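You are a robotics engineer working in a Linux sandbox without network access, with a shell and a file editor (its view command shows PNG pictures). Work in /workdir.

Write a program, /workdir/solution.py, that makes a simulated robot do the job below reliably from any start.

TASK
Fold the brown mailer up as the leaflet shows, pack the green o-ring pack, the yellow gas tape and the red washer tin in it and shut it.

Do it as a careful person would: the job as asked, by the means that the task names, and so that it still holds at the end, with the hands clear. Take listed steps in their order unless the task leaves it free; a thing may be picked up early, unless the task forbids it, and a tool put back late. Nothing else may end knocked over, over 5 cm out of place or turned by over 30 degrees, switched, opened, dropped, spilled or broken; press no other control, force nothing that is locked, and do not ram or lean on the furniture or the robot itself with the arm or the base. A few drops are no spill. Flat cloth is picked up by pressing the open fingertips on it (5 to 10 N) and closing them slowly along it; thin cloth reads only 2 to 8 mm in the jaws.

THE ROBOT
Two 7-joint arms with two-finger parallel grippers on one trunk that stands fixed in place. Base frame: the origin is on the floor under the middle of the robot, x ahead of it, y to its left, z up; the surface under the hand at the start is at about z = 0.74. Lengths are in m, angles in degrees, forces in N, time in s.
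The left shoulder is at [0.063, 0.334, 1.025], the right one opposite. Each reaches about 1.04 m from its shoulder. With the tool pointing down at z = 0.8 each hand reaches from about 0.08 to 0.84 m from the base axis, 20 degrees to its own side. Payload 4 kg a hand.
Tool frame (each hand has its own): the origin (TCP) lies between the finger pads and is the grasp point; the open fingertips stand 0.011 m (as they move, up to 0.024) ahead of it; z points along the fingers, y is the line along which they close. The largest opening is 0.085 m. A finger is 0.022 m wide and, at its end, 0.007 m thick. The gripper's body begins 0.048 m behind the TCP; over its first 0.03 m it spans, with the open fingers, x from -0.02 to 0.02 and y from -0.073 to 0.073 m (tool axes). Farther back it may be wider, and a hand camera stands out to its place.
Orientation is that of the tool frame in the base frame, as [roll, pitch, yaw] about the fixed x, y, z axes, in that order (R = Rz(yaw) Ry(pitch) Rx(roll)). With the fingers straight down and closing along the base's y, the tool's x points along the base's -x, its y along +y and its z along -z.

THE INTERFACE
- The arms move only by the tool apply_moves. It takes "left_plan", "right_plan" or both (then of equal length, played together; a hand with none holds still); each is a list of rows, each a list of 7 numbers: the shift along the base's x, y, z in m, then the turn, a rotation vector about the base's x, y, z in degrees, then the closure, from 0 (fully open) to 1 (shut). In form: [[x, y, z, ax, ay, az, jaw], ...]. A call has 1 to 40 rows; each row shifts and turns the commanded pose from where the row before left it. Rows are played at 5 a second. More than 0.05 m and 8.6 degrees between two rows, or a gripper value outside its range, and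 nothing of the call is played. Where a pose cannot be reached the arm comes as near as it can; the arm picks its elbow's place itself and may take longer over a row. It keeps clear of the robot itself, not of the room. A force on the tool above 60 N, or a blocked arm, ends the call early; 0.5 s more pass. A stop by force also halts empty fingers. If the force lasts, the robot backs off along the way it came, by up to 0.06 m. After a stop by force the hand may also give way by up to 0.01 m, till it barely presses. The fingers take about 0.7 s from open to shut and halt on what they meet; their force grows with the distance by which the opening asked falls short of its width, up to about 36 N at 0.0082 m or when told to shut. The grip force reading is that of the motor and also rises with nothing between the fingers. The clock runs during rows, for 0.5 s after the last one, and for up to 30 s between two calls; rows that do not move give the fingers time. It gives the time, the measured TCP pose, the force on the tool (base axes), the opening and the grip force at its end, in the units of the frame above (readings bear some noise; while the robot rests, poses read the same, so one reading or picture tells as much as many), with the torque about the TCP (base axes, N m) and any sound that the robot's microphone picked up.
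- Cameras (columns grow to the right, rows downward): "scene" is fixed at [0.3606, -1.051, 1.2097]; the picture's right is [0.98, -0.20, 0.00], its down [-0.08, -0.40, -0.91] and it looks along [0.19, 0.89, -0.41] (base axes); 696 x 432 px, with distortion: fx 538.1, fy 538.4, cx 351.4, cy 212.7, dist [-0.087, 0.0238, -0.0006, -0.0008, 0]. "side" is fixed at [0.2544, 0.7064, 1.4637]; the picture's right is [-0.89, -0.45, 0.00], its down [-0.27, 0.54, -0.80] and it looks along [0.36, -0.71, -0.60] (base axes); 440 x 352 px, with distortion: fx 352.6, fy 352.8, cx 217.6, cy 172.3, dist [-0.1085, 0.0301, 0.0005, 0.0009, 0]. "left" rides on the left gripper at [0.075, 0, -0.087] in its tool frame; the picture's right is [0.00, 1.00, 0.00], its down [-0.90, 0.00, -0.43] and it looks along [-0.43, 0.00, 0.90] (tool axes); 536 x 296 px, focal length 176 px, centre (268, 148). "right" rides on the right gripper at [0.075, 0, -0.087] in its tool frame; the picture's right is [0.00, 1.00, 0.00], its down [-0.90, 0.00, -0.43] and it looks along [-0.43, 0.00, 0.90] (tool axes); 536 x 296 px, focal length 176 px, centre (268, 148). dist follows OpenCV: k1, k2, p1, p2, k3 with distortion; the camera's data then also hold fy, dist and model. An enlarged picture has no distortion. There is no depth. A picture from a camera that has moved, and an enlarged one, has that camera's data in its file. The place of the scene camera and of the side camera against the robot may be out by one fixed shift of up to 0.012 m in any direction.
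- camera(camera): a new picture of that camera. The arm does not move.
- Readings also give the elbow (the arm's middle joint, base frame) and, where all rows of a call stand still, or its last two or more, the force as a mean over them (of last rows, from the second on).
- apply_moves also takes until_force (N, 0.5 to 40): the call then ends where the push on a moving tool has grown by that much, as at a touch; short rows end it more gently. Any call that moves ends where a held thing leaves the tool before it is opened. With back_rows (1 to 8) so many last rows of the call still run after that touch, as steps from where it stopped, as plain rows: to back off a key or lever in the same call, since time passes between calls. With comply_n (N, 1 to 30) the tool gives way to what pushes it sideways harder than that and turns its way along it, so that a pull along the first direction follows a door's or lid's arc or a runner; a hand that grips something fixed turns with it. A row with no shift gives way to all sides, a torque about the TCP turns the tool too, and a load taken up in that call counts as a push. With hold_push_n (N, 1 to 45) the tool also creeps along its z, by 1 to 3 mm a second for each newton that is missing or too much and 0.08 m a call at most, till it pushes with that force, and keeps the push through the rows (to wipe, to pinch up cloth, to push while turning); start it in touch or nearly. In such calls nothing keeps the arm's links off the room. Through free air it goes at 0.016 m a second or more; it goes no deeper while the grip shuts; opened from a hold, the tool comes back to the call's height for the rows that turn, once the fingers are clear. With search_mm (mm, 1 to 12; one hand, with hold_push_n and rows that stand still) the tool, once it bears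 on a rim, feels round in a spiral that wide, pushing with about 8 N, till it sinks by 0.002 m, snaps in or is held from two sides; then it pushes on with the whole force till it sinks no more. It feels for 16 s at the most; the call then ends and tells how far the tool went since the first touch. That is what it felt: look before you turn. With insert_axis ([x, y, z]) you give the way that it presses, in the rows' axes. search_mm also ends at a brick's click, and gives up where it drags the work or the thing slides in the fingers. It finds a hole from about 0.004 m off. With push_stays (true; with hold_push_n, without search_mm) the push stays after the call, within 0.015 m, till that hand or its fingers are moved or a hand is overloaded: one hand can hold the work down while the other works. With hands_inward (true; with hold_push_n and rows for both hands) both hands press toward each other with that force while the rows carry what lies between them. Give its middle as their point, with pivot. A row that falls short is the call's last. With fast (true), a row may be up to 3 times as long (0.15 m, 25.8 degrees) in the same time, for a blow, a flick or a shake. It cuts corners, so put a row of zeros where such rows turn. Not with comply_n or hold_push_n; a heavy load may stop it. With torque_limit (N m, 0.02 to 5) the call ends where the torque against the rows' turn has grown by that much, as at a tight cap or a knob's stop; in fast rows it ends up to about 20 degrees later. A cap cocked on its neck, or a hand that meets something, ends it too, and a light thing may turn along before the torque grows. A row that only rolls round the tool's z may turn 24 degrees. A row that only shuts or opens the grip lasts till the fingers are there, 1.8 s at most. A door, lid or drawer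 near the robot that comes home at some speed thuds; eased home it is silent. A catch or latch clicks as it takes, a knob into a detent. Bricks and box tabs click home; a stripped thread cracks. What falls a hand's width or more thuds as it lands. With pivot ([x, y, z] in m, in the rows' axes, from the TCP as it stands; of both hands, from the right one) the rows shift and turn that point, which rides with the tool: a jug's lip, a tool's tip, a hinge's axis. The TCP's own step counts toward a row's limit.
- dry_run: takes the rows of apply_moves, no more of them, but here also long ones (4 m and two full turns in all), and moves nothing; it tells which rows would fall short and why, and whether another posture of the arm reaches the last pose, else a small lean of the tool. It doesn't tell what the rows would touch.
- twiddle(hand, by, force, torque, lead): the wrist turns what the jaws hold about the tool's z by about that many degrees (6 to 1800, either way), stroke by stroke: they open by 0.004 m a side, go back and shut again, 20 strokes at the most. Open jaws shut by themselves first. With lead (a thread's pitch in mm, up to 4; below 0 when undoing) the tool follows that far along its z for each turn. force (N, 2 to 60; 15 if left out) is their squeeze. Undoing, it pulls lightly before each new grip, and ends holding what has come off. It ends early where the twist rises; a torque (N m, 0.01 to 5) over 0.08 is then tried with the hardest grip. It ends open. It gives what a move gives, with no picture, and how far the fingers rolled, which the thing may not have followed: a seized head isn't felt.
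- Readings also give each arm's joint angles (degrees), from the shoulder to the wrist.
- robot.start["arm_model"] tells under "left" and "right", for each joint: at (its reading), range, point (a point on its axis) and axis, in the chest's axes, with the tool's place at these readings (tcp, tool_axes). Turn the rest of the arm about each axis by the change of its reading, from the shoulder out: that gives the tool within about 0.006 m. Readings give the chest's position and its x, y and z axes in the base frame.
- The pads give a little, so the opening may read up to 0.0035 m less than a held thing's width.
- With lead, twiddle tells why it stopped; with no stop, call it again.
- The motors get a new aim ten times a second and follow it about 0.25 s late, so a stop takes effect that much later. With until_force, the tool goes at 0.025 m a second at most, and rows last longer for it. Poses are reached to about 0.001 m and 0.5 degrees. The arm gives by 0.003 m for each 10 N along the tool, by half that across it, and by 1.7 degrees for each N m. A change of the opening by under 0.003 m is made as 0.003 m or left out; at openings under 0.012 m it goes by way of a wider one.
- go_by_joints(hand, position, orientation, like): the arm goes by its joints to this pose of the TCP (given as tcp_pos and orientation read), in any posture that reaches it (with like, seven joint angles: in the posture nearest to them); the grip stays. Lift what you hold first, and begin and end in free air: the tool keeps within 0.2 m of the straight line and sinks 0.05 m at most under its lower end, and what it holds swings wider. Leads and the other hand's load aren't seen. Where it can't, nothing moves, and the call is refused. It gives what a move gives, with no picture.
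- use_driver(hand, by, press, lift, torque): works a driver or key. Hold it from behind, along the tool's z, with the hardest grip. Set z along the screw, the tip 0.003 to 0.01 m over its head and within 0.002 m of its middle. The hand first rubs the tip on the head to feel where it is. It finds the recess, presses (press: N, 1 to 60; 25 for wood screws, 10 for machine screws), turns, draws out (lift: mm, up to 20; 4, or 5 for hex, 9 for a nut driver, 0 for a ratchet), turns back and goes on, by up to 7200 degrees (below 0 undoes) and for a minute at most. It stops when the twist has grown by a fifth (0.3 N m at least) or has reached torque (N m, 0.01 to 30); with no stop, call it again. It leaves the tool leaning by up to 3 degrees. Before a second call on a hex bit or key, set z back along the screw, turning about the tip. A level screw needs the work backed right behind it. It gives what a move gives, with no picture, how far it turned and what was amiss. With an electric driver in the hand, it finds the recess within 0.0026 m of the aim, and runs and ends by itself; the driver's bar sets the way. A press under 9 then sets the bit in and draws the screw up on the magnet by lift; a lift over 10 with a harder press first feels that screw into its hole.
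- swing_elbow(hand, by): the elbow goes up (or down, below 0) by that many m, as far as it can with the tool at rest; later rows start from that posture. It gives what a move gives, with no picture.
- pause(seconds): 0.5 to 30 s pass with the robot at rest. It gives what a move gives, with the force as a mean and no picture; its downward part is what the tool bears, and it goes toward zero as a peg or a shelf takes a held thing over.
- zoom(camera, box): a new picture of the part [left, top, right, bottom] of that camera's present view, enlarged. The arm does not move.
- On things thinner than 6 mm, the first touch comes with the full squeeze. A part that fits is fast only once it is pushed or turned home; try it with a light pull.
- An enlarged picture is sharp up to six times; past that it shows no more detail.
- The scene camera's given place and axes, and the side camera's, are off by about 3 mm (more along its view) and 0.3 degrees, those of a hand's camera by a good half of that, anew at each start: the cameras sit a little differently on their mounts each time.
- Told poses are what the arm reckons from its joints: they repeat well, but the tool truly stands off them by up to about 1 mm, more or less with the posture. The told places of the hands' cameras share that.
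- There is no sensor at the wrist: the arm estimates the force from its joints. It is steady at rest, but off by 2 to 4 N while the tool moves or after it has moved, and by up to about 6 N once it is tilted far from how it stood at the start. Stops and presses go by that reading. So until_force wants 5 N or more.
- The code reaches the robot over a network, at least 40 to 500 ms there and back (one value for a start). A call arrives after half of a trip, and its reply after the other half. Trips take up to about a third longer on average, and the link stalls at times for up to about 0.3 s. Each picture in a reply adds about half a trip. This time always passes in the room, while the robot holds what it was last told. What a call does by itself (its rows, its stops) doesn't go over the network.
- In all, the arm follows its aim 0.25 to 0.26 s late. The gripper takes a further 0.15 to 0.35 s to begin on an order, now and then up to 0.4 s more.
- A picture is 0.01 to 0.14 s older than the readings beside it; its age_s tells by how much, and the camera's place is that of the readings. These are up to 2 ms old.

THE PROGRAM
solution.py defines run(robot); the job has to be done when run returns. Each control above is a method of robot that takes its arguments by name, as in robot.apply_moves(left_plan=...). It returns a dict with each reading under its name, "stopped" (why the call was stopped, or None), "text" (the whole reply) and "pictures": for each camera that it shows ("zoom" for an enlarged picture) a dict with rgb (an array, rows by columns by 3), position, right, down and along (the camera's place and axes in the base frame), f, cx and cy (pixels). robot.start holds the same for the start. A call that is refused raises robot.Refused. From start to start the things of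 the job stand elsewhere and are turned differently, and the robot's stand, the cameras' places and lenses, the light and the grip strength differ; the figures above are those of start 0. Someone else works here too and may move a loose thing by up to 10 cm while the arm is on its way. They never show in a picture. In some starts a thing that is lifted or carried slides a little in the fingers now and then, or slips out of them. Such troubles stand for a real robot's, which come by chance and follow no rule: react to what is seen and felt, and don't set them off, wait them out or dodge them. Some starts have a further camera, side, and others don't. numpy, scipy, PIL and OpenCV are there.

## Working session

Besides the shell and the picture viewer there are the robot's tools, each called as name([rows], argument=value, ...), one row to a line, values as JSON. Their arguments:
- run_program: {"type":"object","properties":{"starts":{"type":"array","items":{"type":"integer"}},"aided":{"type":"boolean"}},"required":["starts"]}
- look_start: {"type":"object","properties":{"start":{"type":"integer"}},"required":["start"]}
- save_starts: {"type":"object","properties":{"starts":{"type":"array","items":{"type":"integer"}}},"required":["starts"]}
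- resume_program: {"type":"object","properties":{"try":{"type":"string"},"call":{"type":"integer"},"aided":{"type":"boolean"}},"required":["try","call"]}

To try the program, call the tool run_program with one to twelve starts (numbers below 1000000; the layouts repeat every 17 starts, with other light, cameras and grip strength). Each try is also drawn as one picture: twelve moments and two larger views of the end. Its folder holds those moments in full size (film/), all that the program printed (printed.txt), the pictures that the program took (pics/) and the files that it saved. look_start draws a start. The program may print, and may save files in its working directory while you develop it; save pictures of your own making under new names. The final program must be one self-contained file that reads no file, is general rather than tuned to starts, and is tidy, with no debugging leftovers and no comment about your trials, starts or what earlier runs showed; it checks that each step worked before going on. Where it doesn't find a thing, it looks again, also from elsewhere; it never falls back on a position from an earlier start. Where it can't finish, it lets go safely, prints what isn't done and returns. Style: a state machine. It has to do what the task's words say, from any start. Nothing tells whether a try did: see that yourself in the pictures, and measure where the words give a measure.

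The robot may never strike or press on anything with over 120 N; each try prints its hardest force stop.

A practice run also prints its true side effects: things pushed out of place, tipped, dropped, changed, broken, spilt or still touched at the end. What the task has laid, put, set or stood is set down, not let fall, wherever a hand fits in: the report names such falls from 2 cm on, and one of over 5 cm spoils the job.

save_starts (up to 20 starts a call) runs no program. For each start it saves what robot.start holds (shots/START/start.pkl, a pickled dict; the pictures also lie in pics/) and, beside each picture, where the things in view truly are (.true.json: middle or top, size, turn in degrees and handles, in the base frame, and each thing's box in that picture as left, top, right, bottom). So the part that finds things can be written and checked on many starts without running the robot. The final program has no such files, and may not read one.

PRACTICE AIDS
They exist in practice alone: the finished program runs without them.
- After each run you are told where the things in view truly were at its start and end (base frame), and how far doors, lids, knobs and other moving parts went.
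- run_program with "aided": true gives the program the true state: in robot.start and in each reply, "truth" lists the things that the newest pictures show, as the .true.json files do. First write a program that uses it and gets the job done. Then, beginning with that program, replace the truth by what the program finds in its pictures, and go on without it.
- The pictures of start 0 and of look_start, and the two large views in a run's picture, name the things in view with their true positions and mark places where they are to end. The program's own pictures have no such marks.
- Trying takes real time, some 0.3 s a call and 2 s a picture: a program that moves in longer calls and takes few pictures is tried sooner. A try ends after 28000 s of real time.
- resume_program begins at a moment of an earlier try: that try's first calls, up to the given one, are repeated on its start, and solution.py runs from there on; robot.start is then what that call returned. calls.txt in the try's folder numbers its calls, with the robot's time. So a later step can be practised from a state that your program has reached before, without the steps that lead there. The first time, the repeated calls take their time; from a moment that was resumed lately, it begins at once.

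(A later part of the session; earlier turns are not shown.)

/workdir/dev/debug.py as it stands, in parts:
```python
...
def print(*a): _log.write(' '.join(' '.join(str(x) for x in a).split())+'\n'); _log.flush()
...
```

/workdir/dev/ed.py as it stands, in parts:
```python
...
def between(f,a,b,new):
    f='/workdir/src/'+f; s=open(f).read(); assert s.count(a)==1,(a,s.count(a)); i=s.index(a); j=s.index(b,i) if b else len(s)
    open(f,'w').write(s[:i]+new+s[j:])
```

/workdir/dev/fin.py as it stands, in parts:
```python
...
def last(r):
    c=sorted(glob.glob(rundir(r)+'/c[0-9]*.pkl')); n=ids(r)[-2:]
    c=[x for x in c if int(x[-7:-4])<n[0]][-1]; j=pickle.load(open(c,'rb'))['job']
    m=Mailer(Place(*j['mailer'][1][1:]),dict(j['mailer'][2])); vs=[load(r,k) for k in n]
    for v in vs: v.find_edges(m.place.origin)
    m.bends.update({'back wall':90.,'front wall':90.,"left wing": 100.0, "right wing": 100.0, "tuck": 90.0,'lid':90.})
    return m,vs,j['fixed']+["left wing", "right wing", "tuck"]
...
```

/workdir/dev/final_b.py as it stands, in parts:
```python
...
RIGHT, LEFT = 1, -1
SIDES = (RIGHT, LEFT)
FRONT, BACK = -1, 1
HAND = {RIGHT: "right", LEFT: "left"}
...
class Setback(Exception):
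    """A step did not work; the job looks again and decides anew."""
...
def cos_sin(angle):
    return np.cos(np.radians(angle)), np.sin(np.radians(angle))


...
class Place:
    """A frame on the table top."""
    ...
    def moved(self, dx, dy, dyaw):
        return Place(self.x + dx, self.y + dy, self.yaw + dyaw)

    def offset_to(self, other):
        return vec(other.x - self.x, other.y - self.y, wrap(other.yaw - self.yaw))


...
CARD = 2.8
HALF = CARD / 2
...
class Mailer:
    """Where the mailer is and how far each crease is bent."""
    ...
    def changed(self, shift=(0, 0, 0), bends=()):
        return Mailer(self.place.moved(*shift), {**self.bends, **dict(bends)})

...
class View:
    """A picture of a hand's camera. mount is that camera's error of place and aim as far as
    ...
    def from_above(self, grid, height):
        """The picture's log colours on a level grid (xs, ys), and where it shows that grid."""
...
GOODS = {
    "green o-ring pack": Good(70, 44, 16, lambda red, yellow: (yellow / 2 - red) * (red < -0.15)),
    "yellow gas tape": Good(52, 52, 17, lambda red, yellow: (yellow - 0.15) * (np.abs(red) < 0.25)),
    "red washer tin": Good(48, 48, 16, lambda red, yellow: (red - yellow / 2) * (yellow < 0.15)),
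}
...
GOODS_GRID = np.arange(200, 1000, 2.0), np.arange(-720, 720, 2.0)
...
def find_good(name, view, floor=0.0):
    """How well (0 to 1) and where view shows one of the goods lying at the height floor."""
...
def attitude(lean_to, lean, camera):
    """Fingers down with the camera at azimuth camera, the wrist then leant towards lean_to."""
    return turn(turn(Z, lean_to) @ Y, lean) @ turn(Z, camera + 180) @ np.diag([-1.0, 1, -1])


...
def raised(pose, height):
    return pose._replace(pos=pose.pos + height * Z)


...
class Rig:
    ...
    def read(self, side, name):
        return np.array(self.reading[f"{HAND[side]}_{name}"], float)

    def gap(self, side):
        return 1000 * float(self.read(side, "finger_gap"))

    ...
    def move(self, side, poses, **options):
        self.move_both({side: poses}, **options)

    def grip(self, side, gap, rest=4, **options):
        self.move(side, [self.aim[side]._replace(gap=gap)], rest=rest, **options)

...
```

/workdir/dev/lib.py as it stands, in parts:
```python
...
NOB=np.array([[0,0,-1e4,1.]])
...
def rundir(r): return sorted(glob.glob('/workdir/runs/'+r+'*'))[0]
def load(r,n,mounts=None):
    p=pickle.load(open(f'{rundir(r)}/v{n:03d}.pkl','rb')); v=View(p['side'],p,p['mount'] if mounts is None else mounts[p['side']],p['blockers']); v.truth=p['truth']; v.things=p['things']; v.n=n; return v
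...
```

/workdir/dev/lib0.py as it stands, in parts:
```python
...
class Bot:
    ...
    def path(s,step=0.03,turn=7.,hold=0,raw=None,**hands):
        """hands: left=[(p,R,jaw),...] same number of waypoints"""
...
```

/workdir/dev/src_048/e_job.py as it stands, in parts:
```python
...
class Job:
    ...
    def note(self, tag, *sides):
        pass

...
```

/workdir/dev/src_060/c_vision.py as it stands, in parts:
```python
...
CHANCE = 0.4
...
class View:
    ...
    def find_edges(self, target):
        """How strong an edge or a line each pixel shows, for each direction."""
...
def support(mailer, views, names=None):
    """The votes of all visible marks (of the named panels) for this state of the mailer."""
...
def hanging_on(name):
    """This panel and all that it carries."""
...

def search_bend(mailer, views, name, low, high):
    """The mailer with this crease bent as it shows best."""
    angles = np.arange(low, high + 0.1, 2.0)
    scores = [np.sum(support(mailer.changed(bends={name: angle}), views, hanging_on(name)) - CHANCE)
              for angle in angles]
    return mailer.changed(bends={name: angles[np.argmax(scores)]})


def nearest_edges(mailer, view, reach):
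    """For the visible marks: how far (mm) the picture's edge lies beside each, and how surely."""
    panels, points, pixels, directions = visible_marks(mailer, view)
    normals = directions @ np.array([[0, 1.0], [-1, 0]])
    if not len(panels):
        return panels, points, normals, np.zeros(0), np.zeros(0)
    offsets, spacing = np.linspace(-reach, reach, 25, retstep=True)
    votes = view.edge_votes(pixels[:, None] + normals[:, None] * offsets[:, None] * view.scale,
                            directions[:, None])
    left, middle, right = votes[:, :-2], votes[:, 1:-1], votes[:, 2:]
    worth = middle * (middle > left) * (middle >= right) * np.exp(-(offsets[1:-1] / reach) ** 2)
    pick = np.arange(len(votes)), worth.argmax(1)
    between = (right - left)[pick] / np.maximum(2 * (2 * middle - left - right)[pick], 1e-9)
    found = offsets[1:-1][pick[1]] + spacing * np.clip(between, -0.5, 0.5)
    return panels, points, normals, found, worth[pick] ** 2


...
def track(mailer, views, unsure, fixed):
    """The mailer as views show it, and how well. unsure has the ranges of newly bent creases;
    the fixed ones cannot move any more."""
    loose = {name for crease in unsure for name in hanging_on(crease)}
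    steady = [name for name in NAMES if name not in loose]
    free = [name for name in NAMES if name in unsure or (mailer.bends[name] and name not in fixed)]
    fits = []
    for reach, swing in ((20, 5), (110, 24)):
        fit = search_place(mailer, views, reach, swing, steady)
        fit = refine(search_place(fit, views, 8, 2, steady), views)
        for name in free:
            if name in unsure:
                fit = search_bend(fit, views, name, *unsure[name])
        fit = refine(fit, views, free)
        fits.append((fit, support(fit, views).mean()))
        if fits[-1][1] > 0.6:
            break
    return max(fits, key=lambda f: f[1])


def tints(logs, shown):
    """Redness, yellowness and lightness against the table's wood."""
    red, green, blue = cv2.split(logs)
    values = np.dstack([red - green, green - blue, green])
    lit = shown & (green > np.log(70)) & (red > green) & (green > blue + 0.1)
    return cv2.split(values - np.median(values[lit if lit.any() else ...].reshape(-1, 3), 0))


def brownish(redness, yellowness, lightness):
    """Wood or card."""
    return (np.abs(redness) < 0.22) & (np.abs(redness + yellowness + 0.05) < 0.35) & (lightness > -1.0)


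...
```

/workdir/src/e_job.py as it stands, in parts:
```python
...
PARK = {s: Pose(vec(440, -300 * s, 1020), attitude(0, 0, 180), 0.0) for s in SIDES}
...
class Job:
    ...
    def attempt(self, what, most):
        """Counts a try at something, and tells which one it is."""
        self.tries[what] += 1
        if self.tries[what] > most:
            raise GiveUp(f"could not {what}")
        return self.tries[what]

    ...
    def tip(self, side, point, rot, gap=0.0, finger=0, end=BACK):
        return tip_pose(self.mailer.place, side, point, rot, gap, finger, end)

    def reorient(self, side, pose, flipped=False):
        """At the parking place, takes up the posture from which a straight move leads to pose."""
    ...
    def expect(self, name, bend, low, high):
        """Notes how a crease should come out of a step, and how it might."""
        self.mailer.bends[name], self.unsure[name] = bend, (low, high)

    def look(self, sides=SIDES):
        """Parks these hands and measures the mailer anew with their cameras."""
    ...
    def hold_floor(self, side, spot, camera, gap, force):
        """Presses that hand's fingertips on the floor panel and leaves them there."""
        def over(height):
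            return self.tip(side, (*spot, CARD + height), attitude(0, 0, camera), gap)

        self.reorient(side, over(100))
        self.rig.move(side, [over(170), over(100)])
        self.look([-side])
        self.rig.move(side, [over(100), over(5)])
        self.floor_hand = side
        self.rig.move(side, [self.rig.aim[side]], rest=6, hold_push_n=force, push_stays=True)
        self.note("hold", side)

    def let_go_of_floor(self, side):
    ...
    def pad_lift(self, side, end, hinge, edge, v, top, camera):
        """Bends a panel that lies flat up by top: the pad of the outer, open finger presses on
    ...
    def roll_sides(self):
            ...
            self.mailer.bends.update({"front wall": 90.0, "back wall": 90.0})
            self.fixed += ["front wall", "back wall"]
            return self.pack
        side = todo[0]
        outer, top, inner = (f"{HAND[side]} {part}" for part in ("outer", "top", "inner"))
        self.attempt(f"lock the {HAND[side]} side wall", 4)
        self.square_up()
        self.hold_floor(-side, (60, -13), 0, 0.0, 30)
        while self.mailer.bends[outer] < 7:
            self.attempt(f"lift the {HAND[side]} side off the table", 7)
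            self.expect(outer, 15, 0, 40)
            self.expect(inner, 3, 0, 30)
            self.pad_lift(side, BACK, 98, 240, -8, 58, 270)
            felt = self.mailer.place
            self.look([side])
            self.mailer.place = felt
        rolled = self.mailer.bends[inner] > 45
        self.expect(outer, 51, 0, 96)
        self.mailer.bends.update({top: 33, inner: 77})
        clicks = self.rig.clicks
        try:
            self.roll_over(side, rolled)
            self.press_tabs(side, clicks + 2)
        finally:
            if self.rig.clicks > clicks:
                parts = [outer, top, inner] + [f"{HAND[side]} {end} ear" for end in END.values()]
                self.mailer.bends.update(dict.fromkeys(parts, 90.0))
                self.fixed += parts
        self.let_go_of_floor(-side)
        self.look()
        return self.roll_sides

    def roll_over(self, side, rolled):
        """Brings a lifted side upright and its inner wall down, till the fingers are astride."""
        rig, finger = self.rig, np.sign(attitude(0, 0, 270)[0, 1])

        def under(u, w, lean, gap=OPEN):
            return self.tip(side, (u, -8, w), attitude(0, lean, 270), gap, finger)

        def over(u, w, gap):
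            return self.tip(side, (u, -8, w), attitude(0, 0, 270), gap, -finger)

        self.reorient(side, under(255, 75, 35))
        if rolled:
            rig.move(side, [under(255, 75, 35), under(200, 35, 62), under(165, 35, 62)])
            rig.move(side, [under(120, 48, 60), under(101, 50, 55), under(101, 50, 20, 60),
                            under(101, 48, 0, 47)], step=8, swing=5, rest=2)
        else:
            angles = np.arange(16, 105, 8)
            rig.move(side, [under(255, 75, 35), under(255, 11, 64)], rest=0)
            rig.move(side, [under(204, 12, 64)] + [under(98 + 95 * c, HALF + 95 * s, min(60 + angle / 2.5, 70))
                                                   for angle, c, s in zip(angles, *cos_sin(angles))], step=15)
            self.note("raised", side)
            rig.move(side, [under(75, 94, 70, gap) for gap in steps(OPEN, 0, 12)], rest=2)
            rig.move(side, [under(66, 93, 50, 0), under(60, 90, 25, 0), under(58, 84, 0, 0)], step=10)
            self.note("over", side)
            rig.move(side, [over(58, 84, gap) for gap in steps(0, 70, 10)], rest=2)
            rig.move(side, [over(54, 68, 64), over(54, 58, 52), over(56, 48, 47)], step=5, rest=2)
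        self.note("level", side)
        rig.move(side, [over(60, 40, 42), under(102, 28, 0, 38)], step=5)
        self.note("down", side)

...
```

```bash
cd /workdir && cat > dev/c1.py <<'EOF'
"""colour of the wood per camera, old and new reference"""
exec(open('/workdir/dev/lib.py').read())
def pic(png):
    j=json.load(open(png[:-4]+'.json')); j['rgb']=np.array(Image.open(png).convert('RGB')); return j
def mk(png): return View(RIGHT,pic(png),np.zeros(6),NOB)
def ref_old(logs,shown):
    red,green,blue=cv2.split(logs); values=np.dstack([red-green,green-blue,green])
    lit=shown&(green>np.log(70))&(red>green)&(green>blue+0.1)
    return np.median(values[lit if lit.any() else ...].reshape(-1,3),0)
def ref_new(logs,shown):
    red,green,blue=cv2.split(logs); values=np.dstack([red-green,green-blue,green])
    lit=shown&(green>np.percentile(green[shown],80)-0.9)
    wood=lit&(red-blue>np.percentile((red-blue)[lit],85)-0.3)
    return np.median(values[wood],0)
if __name__=='__main__':
    R=[]
    for p in sorted(glob.glob('/workdir/shots/*/pics/000_[lr]*t.png'))+sorted(glob.glob('/workdir/runs/06[23]_*/pics/000_[lr]*t.png')):
        v=mk(p); l,s=v.from_above(GOODS_GRID,8); R.append((*ref_new(l,s),*ref_old(l,s)))
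        if np.abs(np.array(R[-1][:3])-R[-1][3:]).max()>0.04: print(p[9:],np.array(R[-1]))
    R=np.array(R); print(len(R)); print(np.percentile(R[:,:3],[0,2,10,50,90,98,100],axis=0).T)
EOF
python3 dev/c1.py
```

```text
shots/2017/pics/000_right.png [0.29 0.49 4.46 0.27 0.46 4.56]
shots/2023/pics/000_right.png [0.21 0.35 5.07 0.2  0.34 5.02]
shots/2030/pics/000_right.png [0.22 0.37 5.09 0.21 0.36 4.99]
shots/2031/pics/000_right.png [0.22 0.37 4.87 0.21 0.37 4.82]
shots/2034/pics/000_right.png [0.23 0.34 4.87 0.22 0.34 4.82]
shots/2039/pics/000_left.png [0.29 0.42 4.73 0.28 0.4  4.8 ]
shots/2039/pics/000_right.png [0.24 0.4  5.05 0.23 0.39 4.93]
shots/2052/pics/000_right.png [0.23 0.4  4.94 0.23 0.39 4.86]
shots/4/pics/000_left.png [0.28 0.4  4.5  0.25 0.34 4.57]
shots/4/pics/000_right.png [0.24 0.33 4.52 0.22 0.31 4.73]
runs/063_start1010/pics/000_left.png [0.25 0.45 4.57 0.23 0.41 4.66]
runs/063_start1014/pics/000_right.png [-0.2   0.11  5.11  0.08  0.16  4.43]
188
[[-0.2   0.12  0.14  0.2   0.24  0.29  0.31]
 [ 0.11  0.25  0.27  0.33  0.39  0.43  0.5 ]
 [ 4.46  4.56  4.87  5.01  5.19  5.26  5.31]]
```

```bash
cd /workdir && cat > dev/c2.py <<'EOF'
"""find_good under colour casts, with the new reference against the old"""
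exec(open('/workdir/dev/c1.py').read().split("if __name__")[0])
from multiprocessing import Pool
def t_old(logs,shown):
    red,green,blue=cv2.split(logs); return cv2.split(np.dstack([red-green,green-blue,green])-ref_old(logs,shown))
def t_new(logs,shown):
    red, green, blue = cv2.split(logs)
    values = np.dstack([red - green, green - blue, green])
    wood = shown
    if wood.any():
        wood = wood & (green > np.percentile(green[wood], 80) - 0.9)
        wood = wood & (red - blue > np.percentile((red - blue)[wood], 75) - 0.35)
    return cv2.split(values - np.median(values[wood if wood.any() else ...].reshape(-1, 3), 0))
CASTS={'none':(1,1,1),'cyan':(.66,1,1.22),'warm':(1.2,1,.65),'mag':(1.1,.8,1.1),'green':(.8,1.1,.8),'dark':(.5,.5,.5),'bright':(1.35,1.35,1.35)}
def one(f):
    global tints
    cv2.setNumThreads(1)
    p=pickle.load(open(f,'rb'))
    if p['f']>180 or p['n']<3: return []
    out=[]
    for name in GOODS:
        t=p['truth'].get(name)
        if not t: continue
        c=np.array(t['centre'])*1000; floor=0 if c[2]<749.5 else c[2]-748
        tints=t_old; v=View(p['side'],p,p['mount'],p['blockers']); m0,pl=find_good(name,v,floor)
        if m0<0.7 or np.hypot(pl.x-c[0],pl.y-c[1])>12: continue
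        tints=t_new; row=[]
        for g in CASTS.values():
            v=View(p['side'],{**p,'rgb':np.clip(p['rgb']*np.array(g),0,255)},p['mount'],p['blockers']); m,q=find_good(name,v,floor)
            row.append((m,np.hypot(q.x-pl.x,q.y-pl.y) if q else 99))
        out.append((f,name,m0,np.array(row)))
    return out
if __name__=='__main__':
    fs=sorted(glob.glob('/workdir/runs/06[01]_*/v*.pkl'))
    with Pool(os.cpu_count()) as P: R=sum(P.map(one,fs,8),[])
    for name in GOODS:
        A=np.array([r[3] for r in R if r[1]==name]); print(name,len(A))
        for k,c in enumerate(CASTS): print('  ',c,'miss',int(np.sum(A[:,k,0]<0.65)),'p5 match %.2f'%np.percentile(A[:,k,0],5),'shift>3:',int(np.sum((A[:,k,1]>3)&(A[:,k,0]>=.65))))
    tints=t_new
    for n in (4,13,16,44,47,565,576,583,593,603,610,624,639,650,672):
        v=mk(f'/workdir/runs/063_start1014/pics/{n:03d}_right.png'); print(n,[round(find_good(g,v,CARD*(n>620))[0],2) for g in GOODS])
EOF
nproc; time python3 dev/c2.py
```

```text
2
green o-ring pack 290
   none miss 0 p5 match 0.73 shift>3: 0
   cyan miss 2 p5 match 0.71 shift>3: 0
   warm miss 0 p5 match 0.73 shift>3: 1
   mag miss 0 p5 match 0.74 shift>3: 2
   green miss 0 p5 match 0.72 shift>3: 0
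   dark miss 0 p5 match 0.72 shift>3: 0
   bright miss 0 p5 match 0.72 shift>3: 1
yellow gas tape 306
   none miss 0 p5 match 0.72 shift>3: 0
   cyan miss 0 p5 match 0.72 shift>3: 1
   warm miss 5 p5 match 0.71 shift>3: 3
   mag miss 0 p5 match 0.72 shift>3: 0
   green miss 0 p5 match 0.71 shift>3: 4
   dark miss 2 p5 match 0.70 shift>3: 3
   bright miss 7 p5 match 0.71 shift>3: 4
red washer tin 332
   none miss 0 p5 match 0.80 shift>3: 2
   cyan miss 0 p5 match 0.77 shift>3: 9
   warm miss 0 p5 match 0.81 shift>3: 16
   mag miss 0 p5 match 0.77 shift>3: 13
   green miss 0 p5 match 0.79 shift>3: 23
   dark miss 0 p5 match 0.83 shift>3: 11
   bright miss 1 p5 match 0.77 shift>3: 12
4 [0.95, 0.94, 0.93]
13 [0.92, 0.0, 0.0]
16 [0.91, 0.0, 0.0]
44 [0.55, 0.88, 0.0]
47 [0.0, 0.85, 0.0]
565 [0.0, 0.86, 0.0]
576 [0.63, 0.85, 0.92]
583 [0.0, 0.88, 0.0]
593 [0.6, 0.87, 0.92]
603 [0.0, 0.86, 0.0]
610 [0.86, 0.16, 0.79]
624 [0.95, 0.92, 0.94]
639 [0.94, 0.92, 0.93]
650 [0.95, 0.91, 0.94]
672 [0.94, 0.91, 0.94]
real	4m21.943s
user	6m53.883s
sys	1m32.208s
```

```bash
cd /workdir && python3 - <<'EOF'
import sys; sys.path.insert(0,'dev'); from ed import *
between('c_vision.py','def tints(logs, shown):','def brownish','''def tints(logs, shown):
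    """Redness, yellowness and lightness against the table's wood, the warmest large area."""
    red, green, blue = cv2.split(logs)
    values = np.dstack([red - green, green - blue, green])
    wood = shown if shown.any() else ~shown
    wood = wood & (green > np.percentile(green[wood], 80) - 0.9)
    wood = wood & (red - blue > np.percentile((red - blue)[wood], 75) - 0.35)
    return cv2.split(values - np.median(values[wood], 0))


''')
between('e_job.py','        while self.mailer.bends[outer] < 7:','        clicks = self.rig.clicks','''        self.lift_side(side)
        rolled = self.mailer.bends[inner] > 45
        self.expect(outer, 51, 0, 96)
        self.expect(inner, 77, -20, 100)
        self.mailer.bends[top] = 33
''')
sub('e_job.py','''    def roll_over(self, side, rolled):
''','''    def lift_side(self, side):
        """Lifts a side till a finger fits under it."""
        names = outer, top, inner = [f"{HAND[side]} {part}" for part in ("outer", "top", "inner")]
        while self.mailer.bends[outer] < 30:
            slopes = np.cumsum([self.mailer.bends[name] for name in names])
            kinked = slopes[2] - slopes[0] > 40
            if not kinked and cos_sin(slopes)[1] @ (69, 7, 66) > 25:
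                return
            self.attempt(f"lift the {HAND[side]} side off the table", 8)
            self.expect(outer, 38 if kinked else 15, 0, 60 if kinked else 40)
            self.expect(inner, 20 if kinked else 3, 0, 100 if kinked else 30)
            self.mailer.bends[top] = 0.0
            if kinked:
                self.pull_straight(side, slopes[0], slopes[2])
            else:
                self.pad_lift(side, BACK, 98, 240, -8, 58, 270)
            felt = self.mailer.place
            self.look([side])
            self.mailer.place = felt

    def pull_straight(self, side, outer, inner):
        """Pinches an inner wall that has bent up alone, at these slopes, and pulls the side up by it."""
        rig = self.rig

        def pinch(outer, inner, gap=0.0, out=0.0):
            u, w = (98, HALF) + np.array(cos_sin([outer, inner])) @ (74, 38 + out)
            return self.tip(side, (u, -8, w), attitude(0, np.clip(90 - inner, -5, 50), 270), gap)

        above = raised(pinch(outer, inner, 56, 50), 50)
        self.reorient(side, above)
        rig.move(side, [above, pinch(outer, inner, 56, 50), pinch(outer, inner, 56)], step=20)
        rig.grip(side, 0, rest=5)
        self.note("pinched", side)
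        if not 1.5 < rig.gap(side) < 5:
            raise Setback(f"the {HAND[side]} inner wall is not between the fingers")
        rig.move(side, [pinch(*slopes) for slopes in np.linspace((outer, inner), (75, 70), 10)]
                 + [pinch(*slopes) for slopes in np.linspace((75, 70), (40, 60), 5)], step=10)
        self.note("pulled", side)
        rig.grip(side, 30)
        rig.move(side, [pinch(40, 60, 30, 70)])

    def roll_over(self, side, rolled):
''')
EOF
cat > dev/x5.py <<'EOF'

_restore=restore
def restore(robot,c):
    job,state=_restore(robot,{**c,'n':404})
    for s in SIDES: job.rig.aim[s]=PARK[s]
    job.expect('left outer',51,0,96); job.expect('left inner',77,-20,100); job.mailer.bends['left top']=33
    job.look()
    return job,job.roll_sides
EOF
python3 dev/b.py --resume 064_start1016 303 --until pack x5.py
```

```text
(no output)
```

resume_program(try="063_start1016", call=404, aided=true)

```text
start 1016: the program ran to its end; ended at 1543 s after 87 calls; force stops 0; side effects: none; picture: runs/069_start1016/film.png
truly, at the start (base frame, m): brown mailer middle [0.573, -0.059, 0.741], turned 58.0 degrees; green o-ring pack middle [0.441, -0.496, 0.748], turned 58.0 degrees; brown mailer inside top [0.57, -0.057, 0.743], turned 58.0 degrees; yellow gas tape middle [0.582, -0.478, 0.748], turned 146.0 degrees; red washer tin middle [0.579, 0.216, 0.748], turned -122.0 degrees; brown mailer right back ear middle [0.559, 0.092, 0.741], turned to 0.0 degrees (shut 90.0, open 0.0); brown mailer right lid wing middle [0.476, 0.135, 0.741], turned to 0.0 degrees (shut 90.0, open 0.0); brown mailer right outer wall middle [0.644, 0.053, 0.741], turned to -0.0 degrees (shut 90.0, open 0.0); brown mailer back wall middle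 [0.494, -0.01, 0.741], turned to -0.0 degrees (shut 90.0, open 0.0); brown mailer right wall top middle [0.664, 0.085, 0.741], turned to 0.0 degrees (shut 90.0, open 0.0); brown mailer lid middle [0.416, 0.039, 0.741], turned to -0.0 degrees (shut 90.0, open 0.0); brown mailer right inner wall middle [0.684, 0.117, 0.741], turned to 0.0 degrees (shut 90.0, open 0.0); brown mailer tuck flap middle [0.341, 0.086, 0.741], turned to -0.0 degrees (shut 90.0, open 0.0); brown mailer right front ear middle [0.715, -0.006, 0.741], turned to -0.0 degrees (shut 90.0, open 0.0); brown mailer left lid wing middle [0.356, -0.056, 0.741], turned to 0.0 degrees (shut 90.0, open 0.0); brown mailer left back ear middle [0.43, -0.113, 0.741], turned to 0.0 degrees (shut 90.0, open 0.0)
truly, at the end (base frame, m): brown mailer middle [0.548, -0.01, 0.741], turned -87.0 degrees; green o-ring pack middle [0.441, -0.496, 0.748], turned 58.0 degrees; brown mailer inside top [0.552, -0.01, 0.743], turned -87.0 degrees; yellow gas tape middle [0.582, -0.478, 0.748], turned 146.0 degrees; red washer tin middle [0.661, 0.34, 0.748], turned -122.0 degrees; brown mailer right lid wing middle [0.614, -0.12, 0.868], turned to 0.1 degrees (shut 90.0, open 0.0); brown mailer left lid wing middle [0.603, 0.105, 0.868], turned to 0.1 degrees (shut 90.0, open 0.0); brown mailer right wall top middle [0.552, -0.105, 0.811], turned to 90.2 degrees (shut 90.0, open 0.0); brown mailer left wall top middle [0.543, 0.085, 0.811], turned to 84.5 degrees (shut 90.0, open 0.0); brown mailer right front ear middle [0.519, -0.107, 0.775], turned to 89.5 degrees (shut 90.0, open 0.0); brown mailer right outer wall middle [0.552, -0.108, 0.776], turned to 89.6 degrees (shut 90.0, open 0.0); brown mailer right inner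 wall middle [0.552, -0.101, 0.777], turned to 89.2 degrees (shut 90.0, open 0.0); brown mailer left front ear middle [0.51, 0.084, 0.775], turned to 89.5 degrees (shut 90.0, open 0.0); brown mailer left outer wall middle [0.543, 0.088, 0.776], turned to 89.6 degrees (shut 90.0, open 0.0); brown mailer left inner wall middle [0.543, 0.081, 0.777], turned to 94.9 degrees (shut 90.0, open 0.0); brown mailer tuck flap middle [0.61, -0.007, 0.956], turned to -0.0 degrees (shut 90.0, open 0.0)
truly, parts that move: brown mailer right back ear turns from 90 (shut) to 0 (open) degrees: 0 at the start, -62.8 to 161 on the way, 89.5 at the end; brown mailer right lid wing turns from 90 (shut) to 0 (open) degrees: 0 at the start, 0 to 0.2 on the way, 0.1 at the end; brown mailer right outer wall turns from 90 (shut) to 0 (open) degrees: -0 at the start, -0.1 to 90.4 on the way, 89.6 at the end; brown mailer back wall turns from 90 (shut) to 0 (open) degrees: -0 at the start, -0.3 to 157.1 on the way, 89.2 at the end; brown mailer right wall top turns from 90 (shut) to 0 (open) degrees: 0 at the start, 0 to 97.9 on the way, 90.2 at the end; brown mailer lid turns from 90 (shut) to 0 (open) degrees: -0 at the start, -0.3 to 0.1 on the way, -0.3 at the end; brown mailer right inner wall turns from 90 (shut) to 0 (open) degrees: 0 at the start, 0 to 108.9 on the way, 89.2 at the end; brown mailer tuck flap turns from 90 (shut) to 0 (open) degrees: -0 at the start, -0 to -0 on the way, -0 at the end
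```

```bash
cd /workdir && d=$(ls -d runs/066*); cat $d/log.txt | cut -c1-150
```

```text
ls: cannot access 'runs/066*': No such file or directory
cat: /log.txt: No such file or directory
```

```bash
cd /workdir && cat runs/069_start1016/log.txt | sed -E 's/ lag=\[[^]]*\]//g' | cut -c1-150
```

```text
#408 look 0.81 at=[ 14. -15. 2.] err=[-1.8 -0.8 -0.1] lfe=82/86 lo=82/? lt=22/11! li=108/62!
#412 look 0.81 at=[13. -7. 2.] err=[-2.8 7.2 -0.2]
#414 hold R F=[ 2 -7 31] g=0.0 err=[-1.8 7.2 -0.2] lbe=86
#418 level L F=[-1 -1 0] g=47.6 err=[-2. 6.9 -0.3] lo=6 li=67
#419 down L F=[ 0 -1 0] g=39.6 err=[-2.1 6.9 -0.3]
#420 low L F=[ 1 -1 -1] g=15.2 err=[-2.1 6.9 -0.3]
#421 palm 4 L F=[ 0 -2 8] g=15.2 err=[-2.1 6.9 -0.3] lo=0
#422 shut L F=[5 0 4] g=3.6 err=[-2.1 6.9 -0.3] lo=2
#424 palm 1 L F=[ 1 -4 11] g=15.2 err=[-2.3 6.9 -0.3] lo=-0
#425 shut L F=[ 2 1 13] g=3.6 err=[-2.6 6.9 -0.3]
#427 palm -1 L F=[ 2 -2 16] g=15.2 err=[-2.6 6.9 -0.3]
#428 shut L F=[ 2 -1 14] g=3.6 err=[-2.6 6.9 -0.3] lo=2
#430 palm -3 L F=[ 3 -3 21] g=15.2 err=[-2.6 6.9 -0.3] lo=-0
#431 shut L F=[ 3 -2 20] g=4.0 err=[-2.6 6.9 -0.3]
#433 palm -5 L F=[ 2 -4 24] g=15.2 err=[-2.6 6.9 -0.3]
#434 shut L F=[ 0 -3 22] g=3.6 err=[-2.6 6.9 -0.3]
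#436 palm -7 L F=[ 2 -7 25] g=15.2 err=[-2.6 6.9 -0.3]
#437 shut L F=[ 0 -5 26] g=6.0 err=[-2.6 6.7 -0.3]
#450 look 0.88 at=[ 14. -13. 2.] err=[-1.7 0.2 -0.1] lo=2/? lt=21/11! li=57/66!
#450 roll_sides -> roll_sides t=1398 at=[ 14. -13. 2.] err=[-1.7 0.2 -0.1]
#454 look 0.90 at=[ 15. -12. 2.] err=[-1.3 1.2 -0.1]
#456 hold R F=[ 4 -7 30] g=0.0
#459 pinched L F=[-2 -1 -1] g=2.9 lo=4
#460 pulled L F=[ 8 0 -6] g=3.2 err=[-2.4 -2.2 -0.5] lo=41 lt=6 li=11 z=2
#466 look 0.89 at=[16. -8. 3.] err=[-1.2 1.6 -0.3] lo=31/? li=27/?
#470 raised L F=[-1 -1 2] g=84.8 err=[-2.7 -2.3 -0.7] lt=16 li=47
#472 over L F=[0 0 0] g=0.0 err=[-2.9 -2.3 -0.6] lo=79 lt=19 li=75
#474 level L F=[ 0 -1 1] g=46.8 err=[-2.9 -2.3 -0.6] lbe=90 lo=89 lt=24 li=101
#475 down L F=[0 0 3] g=37.6 err=[-2.9 -2.3 -0.6] li=123
#476 apply_moves ['stopped in row 13 (left hand): the held thing left the tool; the commanded pose is now the measured one']
#477 low L F=[-1 -2 0] g=15.6 err=[-2.9 -2.3 -0.6] lt=49
#478 apply_moves ['heard: click, click']
#478 palm 4 L F=[ 0 -3 16] g=17.9 err=[-2.9 -2.3 -0.6] lt=86 li=95
#479 palm 1 L F=[-2 -5 20] g=14.8 err=[-2.9 -2.3 -0.6]
#491 look 0.83 at=[ 16. -11. 3.] err=[-1.7 -0.9 0.2] lo=92/90 lt=90/84! li=5/95!
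#491 roll_sides -> roll_sides t=1542 at=[ 16. -11. 3.] err=[-1.7 -0.9 0.2]
#491 roll_sides -> pack t=1542 at=[ 16. -11. 3.] err=[-1.7 -0.9 0.2]
```

```bash
cd /workdir && python3 - <<'EOF'
import sys; sys.path.insert(0,'dev'); from ed import *
between('c_vision.py','def search_bend(','def nearest_edges','''def search_bend(mailer, views, name, unsure):
    """The mailer with this crease bent as it shows best; an outer wall along with its inner one."""
    low, high = unsure[name]
    options = [{name: angle} for angle in np.arange(low, high + 0.1, 2.0)]
    inner = name.replace("outer", "inner")
    if inner != name and inner in unsure:
        options = [{**option, inner: angle} for option in options for angle in np.arange(*unsure[inner], 8.0)]
    return max((mailer.changed(bends=option) for option in options),
               key=lambda state: np.sum(support(state, views, hanging_on(name)) - CHANCE))


''')
sub('c_vision.py','search_bend(fit, views, name, *unsure[name])','search_bend(fit, views, name, unsure)')
sub('e_job.py','''                self.fixed += parts
''','''                self.fixed += parts
                del self.unsure[inner]
''')
sub('e_job.py','''        self.rig.move(side, [over(170), over(100)])
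        self.look([-side])
''','''        self.rig.move(side, [over(170), over(100)])
        known = self.mailer
        self.look([-side])
        # One camera alone measures less well: it only tells whether the mailer has been moved.
        if np.all(np.abs(known.place.offset_to(self.mailer.place)) < (9, 9, 2.5)):
            self.mailer = known
''')
EOF
cat > dev/c3.py <<'EOF'
exec(open('/workdir/dev/c1.py').read().split("if __name__")[0])
def job_at(r,n):
    c=[x for x in sorted(glob.glob(rundir(r)+'/c[0-9]*.pkl')) if int(x[-7:-4])<n][-1]; c=pickle.load(open(c,'rb')); j=c['job']
    return Mailer(Place(*j['mailer'][1][1:]),dict(j['mailer'][2])),j['fixed'],c['mounts']
m0,fixed,mounts=job_at('064_start1016',310)
def pv(n,side):
    v=View(side,pic(f'/workdir/runs/063_start1016/pics/{n}_zoom.png'),mounts[side],NOB); v.find_edges(m0.place.origin); return v
def show(tag,m,h,q): 
    b=[m.bends[f'{h} {p}'] for p in('outer','top','inner')]; print(tag,np.round(b),'h=%.0f q=%.2f'%(cos_sin(np.cumsum(b))[1]@(69,7,66),q))
for a in (414,458,484,546):
    t=time.time(); m,q=track(m0.changed(bends={'left outer':51,'left top':33,'left inner':77}),[pv(a,RIGHT),pv(a+1,LEFT)],{'left outer':(0,96),'left inner':(-20,100)},fixed); show(f'{a} {time.time()-t:.0f}s',m,'left',q)
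m,q=track(m0.changed(bends={'left outer':15,'left inner':3}),[pv(371,LEFT)],{'left outer':(0,40),'left inner':(0,30)},fixed); show('371',m,'left',q)
for d in sorted(glob.glob('/workdir/runs/06[01]_*')):
    r=os.path.basename(d); L=open(d+'/log.txt').read().split('\n'); o=[]
    for a,b in zip(L,L[1:]):
        k=re.search(r'^#(\d+) look.* ([rl])o=(-?\d+)/',b)
        if 'lifted' in a and k:
            n=int(k.group(1)); h='right' if 'lifted R' in a else 'left'; m,fx,_=job_at(r,n); v=load(r,n); v.find_edges(m.place.origin)
            m,q=track(m.changed(bends={h+' outer':15,h+' inner':3}),[v],{h+' outer':(0,40),h+' inner':(0,30)},fx)
            b=[m.bends[f'{h} {p}'] for p in('outer','top','inner')]; o.append('%s %.0f/%.0f h=%.0f'%(h[0],b[0],b[2],cos_sin(np.cumsum(b))[1]@(69,7,66)))
    print(r,' | '.join(o))
EOF
time python3 dev/c3.py
```

```text
414 7s [ 4. 33.  7.] h=55 q=0.80
458 7s [ 3. 27. 44.] h=70 q=0.88
484 7s [ 5. 13. 64.] h=73 q=0.87
546 7s [ 2. 33. 39.] h=71 q=0.87
371 [  7.   0. -11.] h=5 q=0.80
060_start116 r 7/21 h=42 | l 8/16 h=37
060_start17 r 13/8 h=40 | l 5/21 h=36
060_start35 r 11/16 h=44 | l -0/3 h=3 | l -2/7 h=3 | l 18/2 h=46
060_start57 r 16/3 h=43 | l 3/-2 h=6 | l 16/4 h=44
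060_start75 r 13/6 h=39 | l 2/3 h=7 | l 15/3 h=41
060_start97 r 8/22 h=43 | l 3/-0 h=6 | l 2/7 h=12 | l 16/5 h=44
061_start206 r 18/1 h=44 | l -0/6 h=6 | l 16/3 h=42
061_start225 r 8/24 h=45 | l 3/-5 h=1 | l 16/6 h=46
061_start249 r 14/8 h=43 | l 0/2 h=4 | l 14/6 h=40
061_start268 r 18/-0 h=43 | l 2/3 h=8 | l 2/6 h=12 | l 16/3 h=43
061_start305 r 15/10 h=48 | l 0/10 h=13 | l 12/15 h=46
061_start35 r 12/13 h=44 | l -1/10 h=10 | l 15/10 h=47
real	1m11.403s
user	1m7.757s
sys	0m0.352s
```

```bash
cd /workdir; ls; ls dev src; wc -l src/*.py; cat dev/b.py
```

```text
__pycache__
dev
pics
runs
shots
solution.py
src
start0
dev:
b.py
c1.py
c2.py
c3.py
debug.py
e1.py
e2.py
e3.py
ed.py
ends.png
ends.py
f1.py
f2.py
fin.py
final_a.py
final_b.py
g1.py
kin.py
l.sh
lib.py
lib0.py
lib1.py
lib2.py
m.sh
mk.sh
off.py
ortho.py
p.sh
q.sh
reach.py
reach2.py
s.py
sn.py
src_048
src_051
src_056
src_060
steps.py
t1.py
t2.py
t3.py
t4.py
t5.py
t6.py
t7.py
t8.py
v.py
x1.py
x2.py
x3.py
x4.py
x5.py

src:
a_head.py
b_model.py
c_vision.py
d_rig.py
e_job.py
   90 src/a_head.py
  120 src/b_model.py
  341 src/c_vision.py
  249 src/d_rig.py
 1079 src/e_job.py
 1879 total
"""b.py [--resume run call] [--until a,b] [extra.py]: builds a dev solution.py"""
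import sys,glob,base64,py_compile
a=sys.argv[1:]; s=''.join(open(f).read() for f in sorted(glob.glob('/workdir/src/[a-e]_*.py')))
if '--final' not in a:
  s+=open('/workdir/dev/debug.py').read()
  while a:
    x=a.pop(0)
    if x=='--resume':
        d=sorted(glob.glob('/workdir/runs/'+a.pop(0)+'*'))[0]; s+='RESUME=%r\n'%base64.b64encode(open(d+'/c%03d.pkl'%int(a.pop(0)),'rb').read())
    elif x=='--until': s+='UNTIL=%r\n'%(tuple(a.pop(0).split(',')),)
    else: s+=open('/workdir/dev/'+x).read()
else: s=''.join(l for l in s.splitlines(True) if not l.lstrip().startswith('self.note('))
open('/workdir/solution.py','w').write(s); py_compile.compile('/workdir/solution.py',doraise=True)
```

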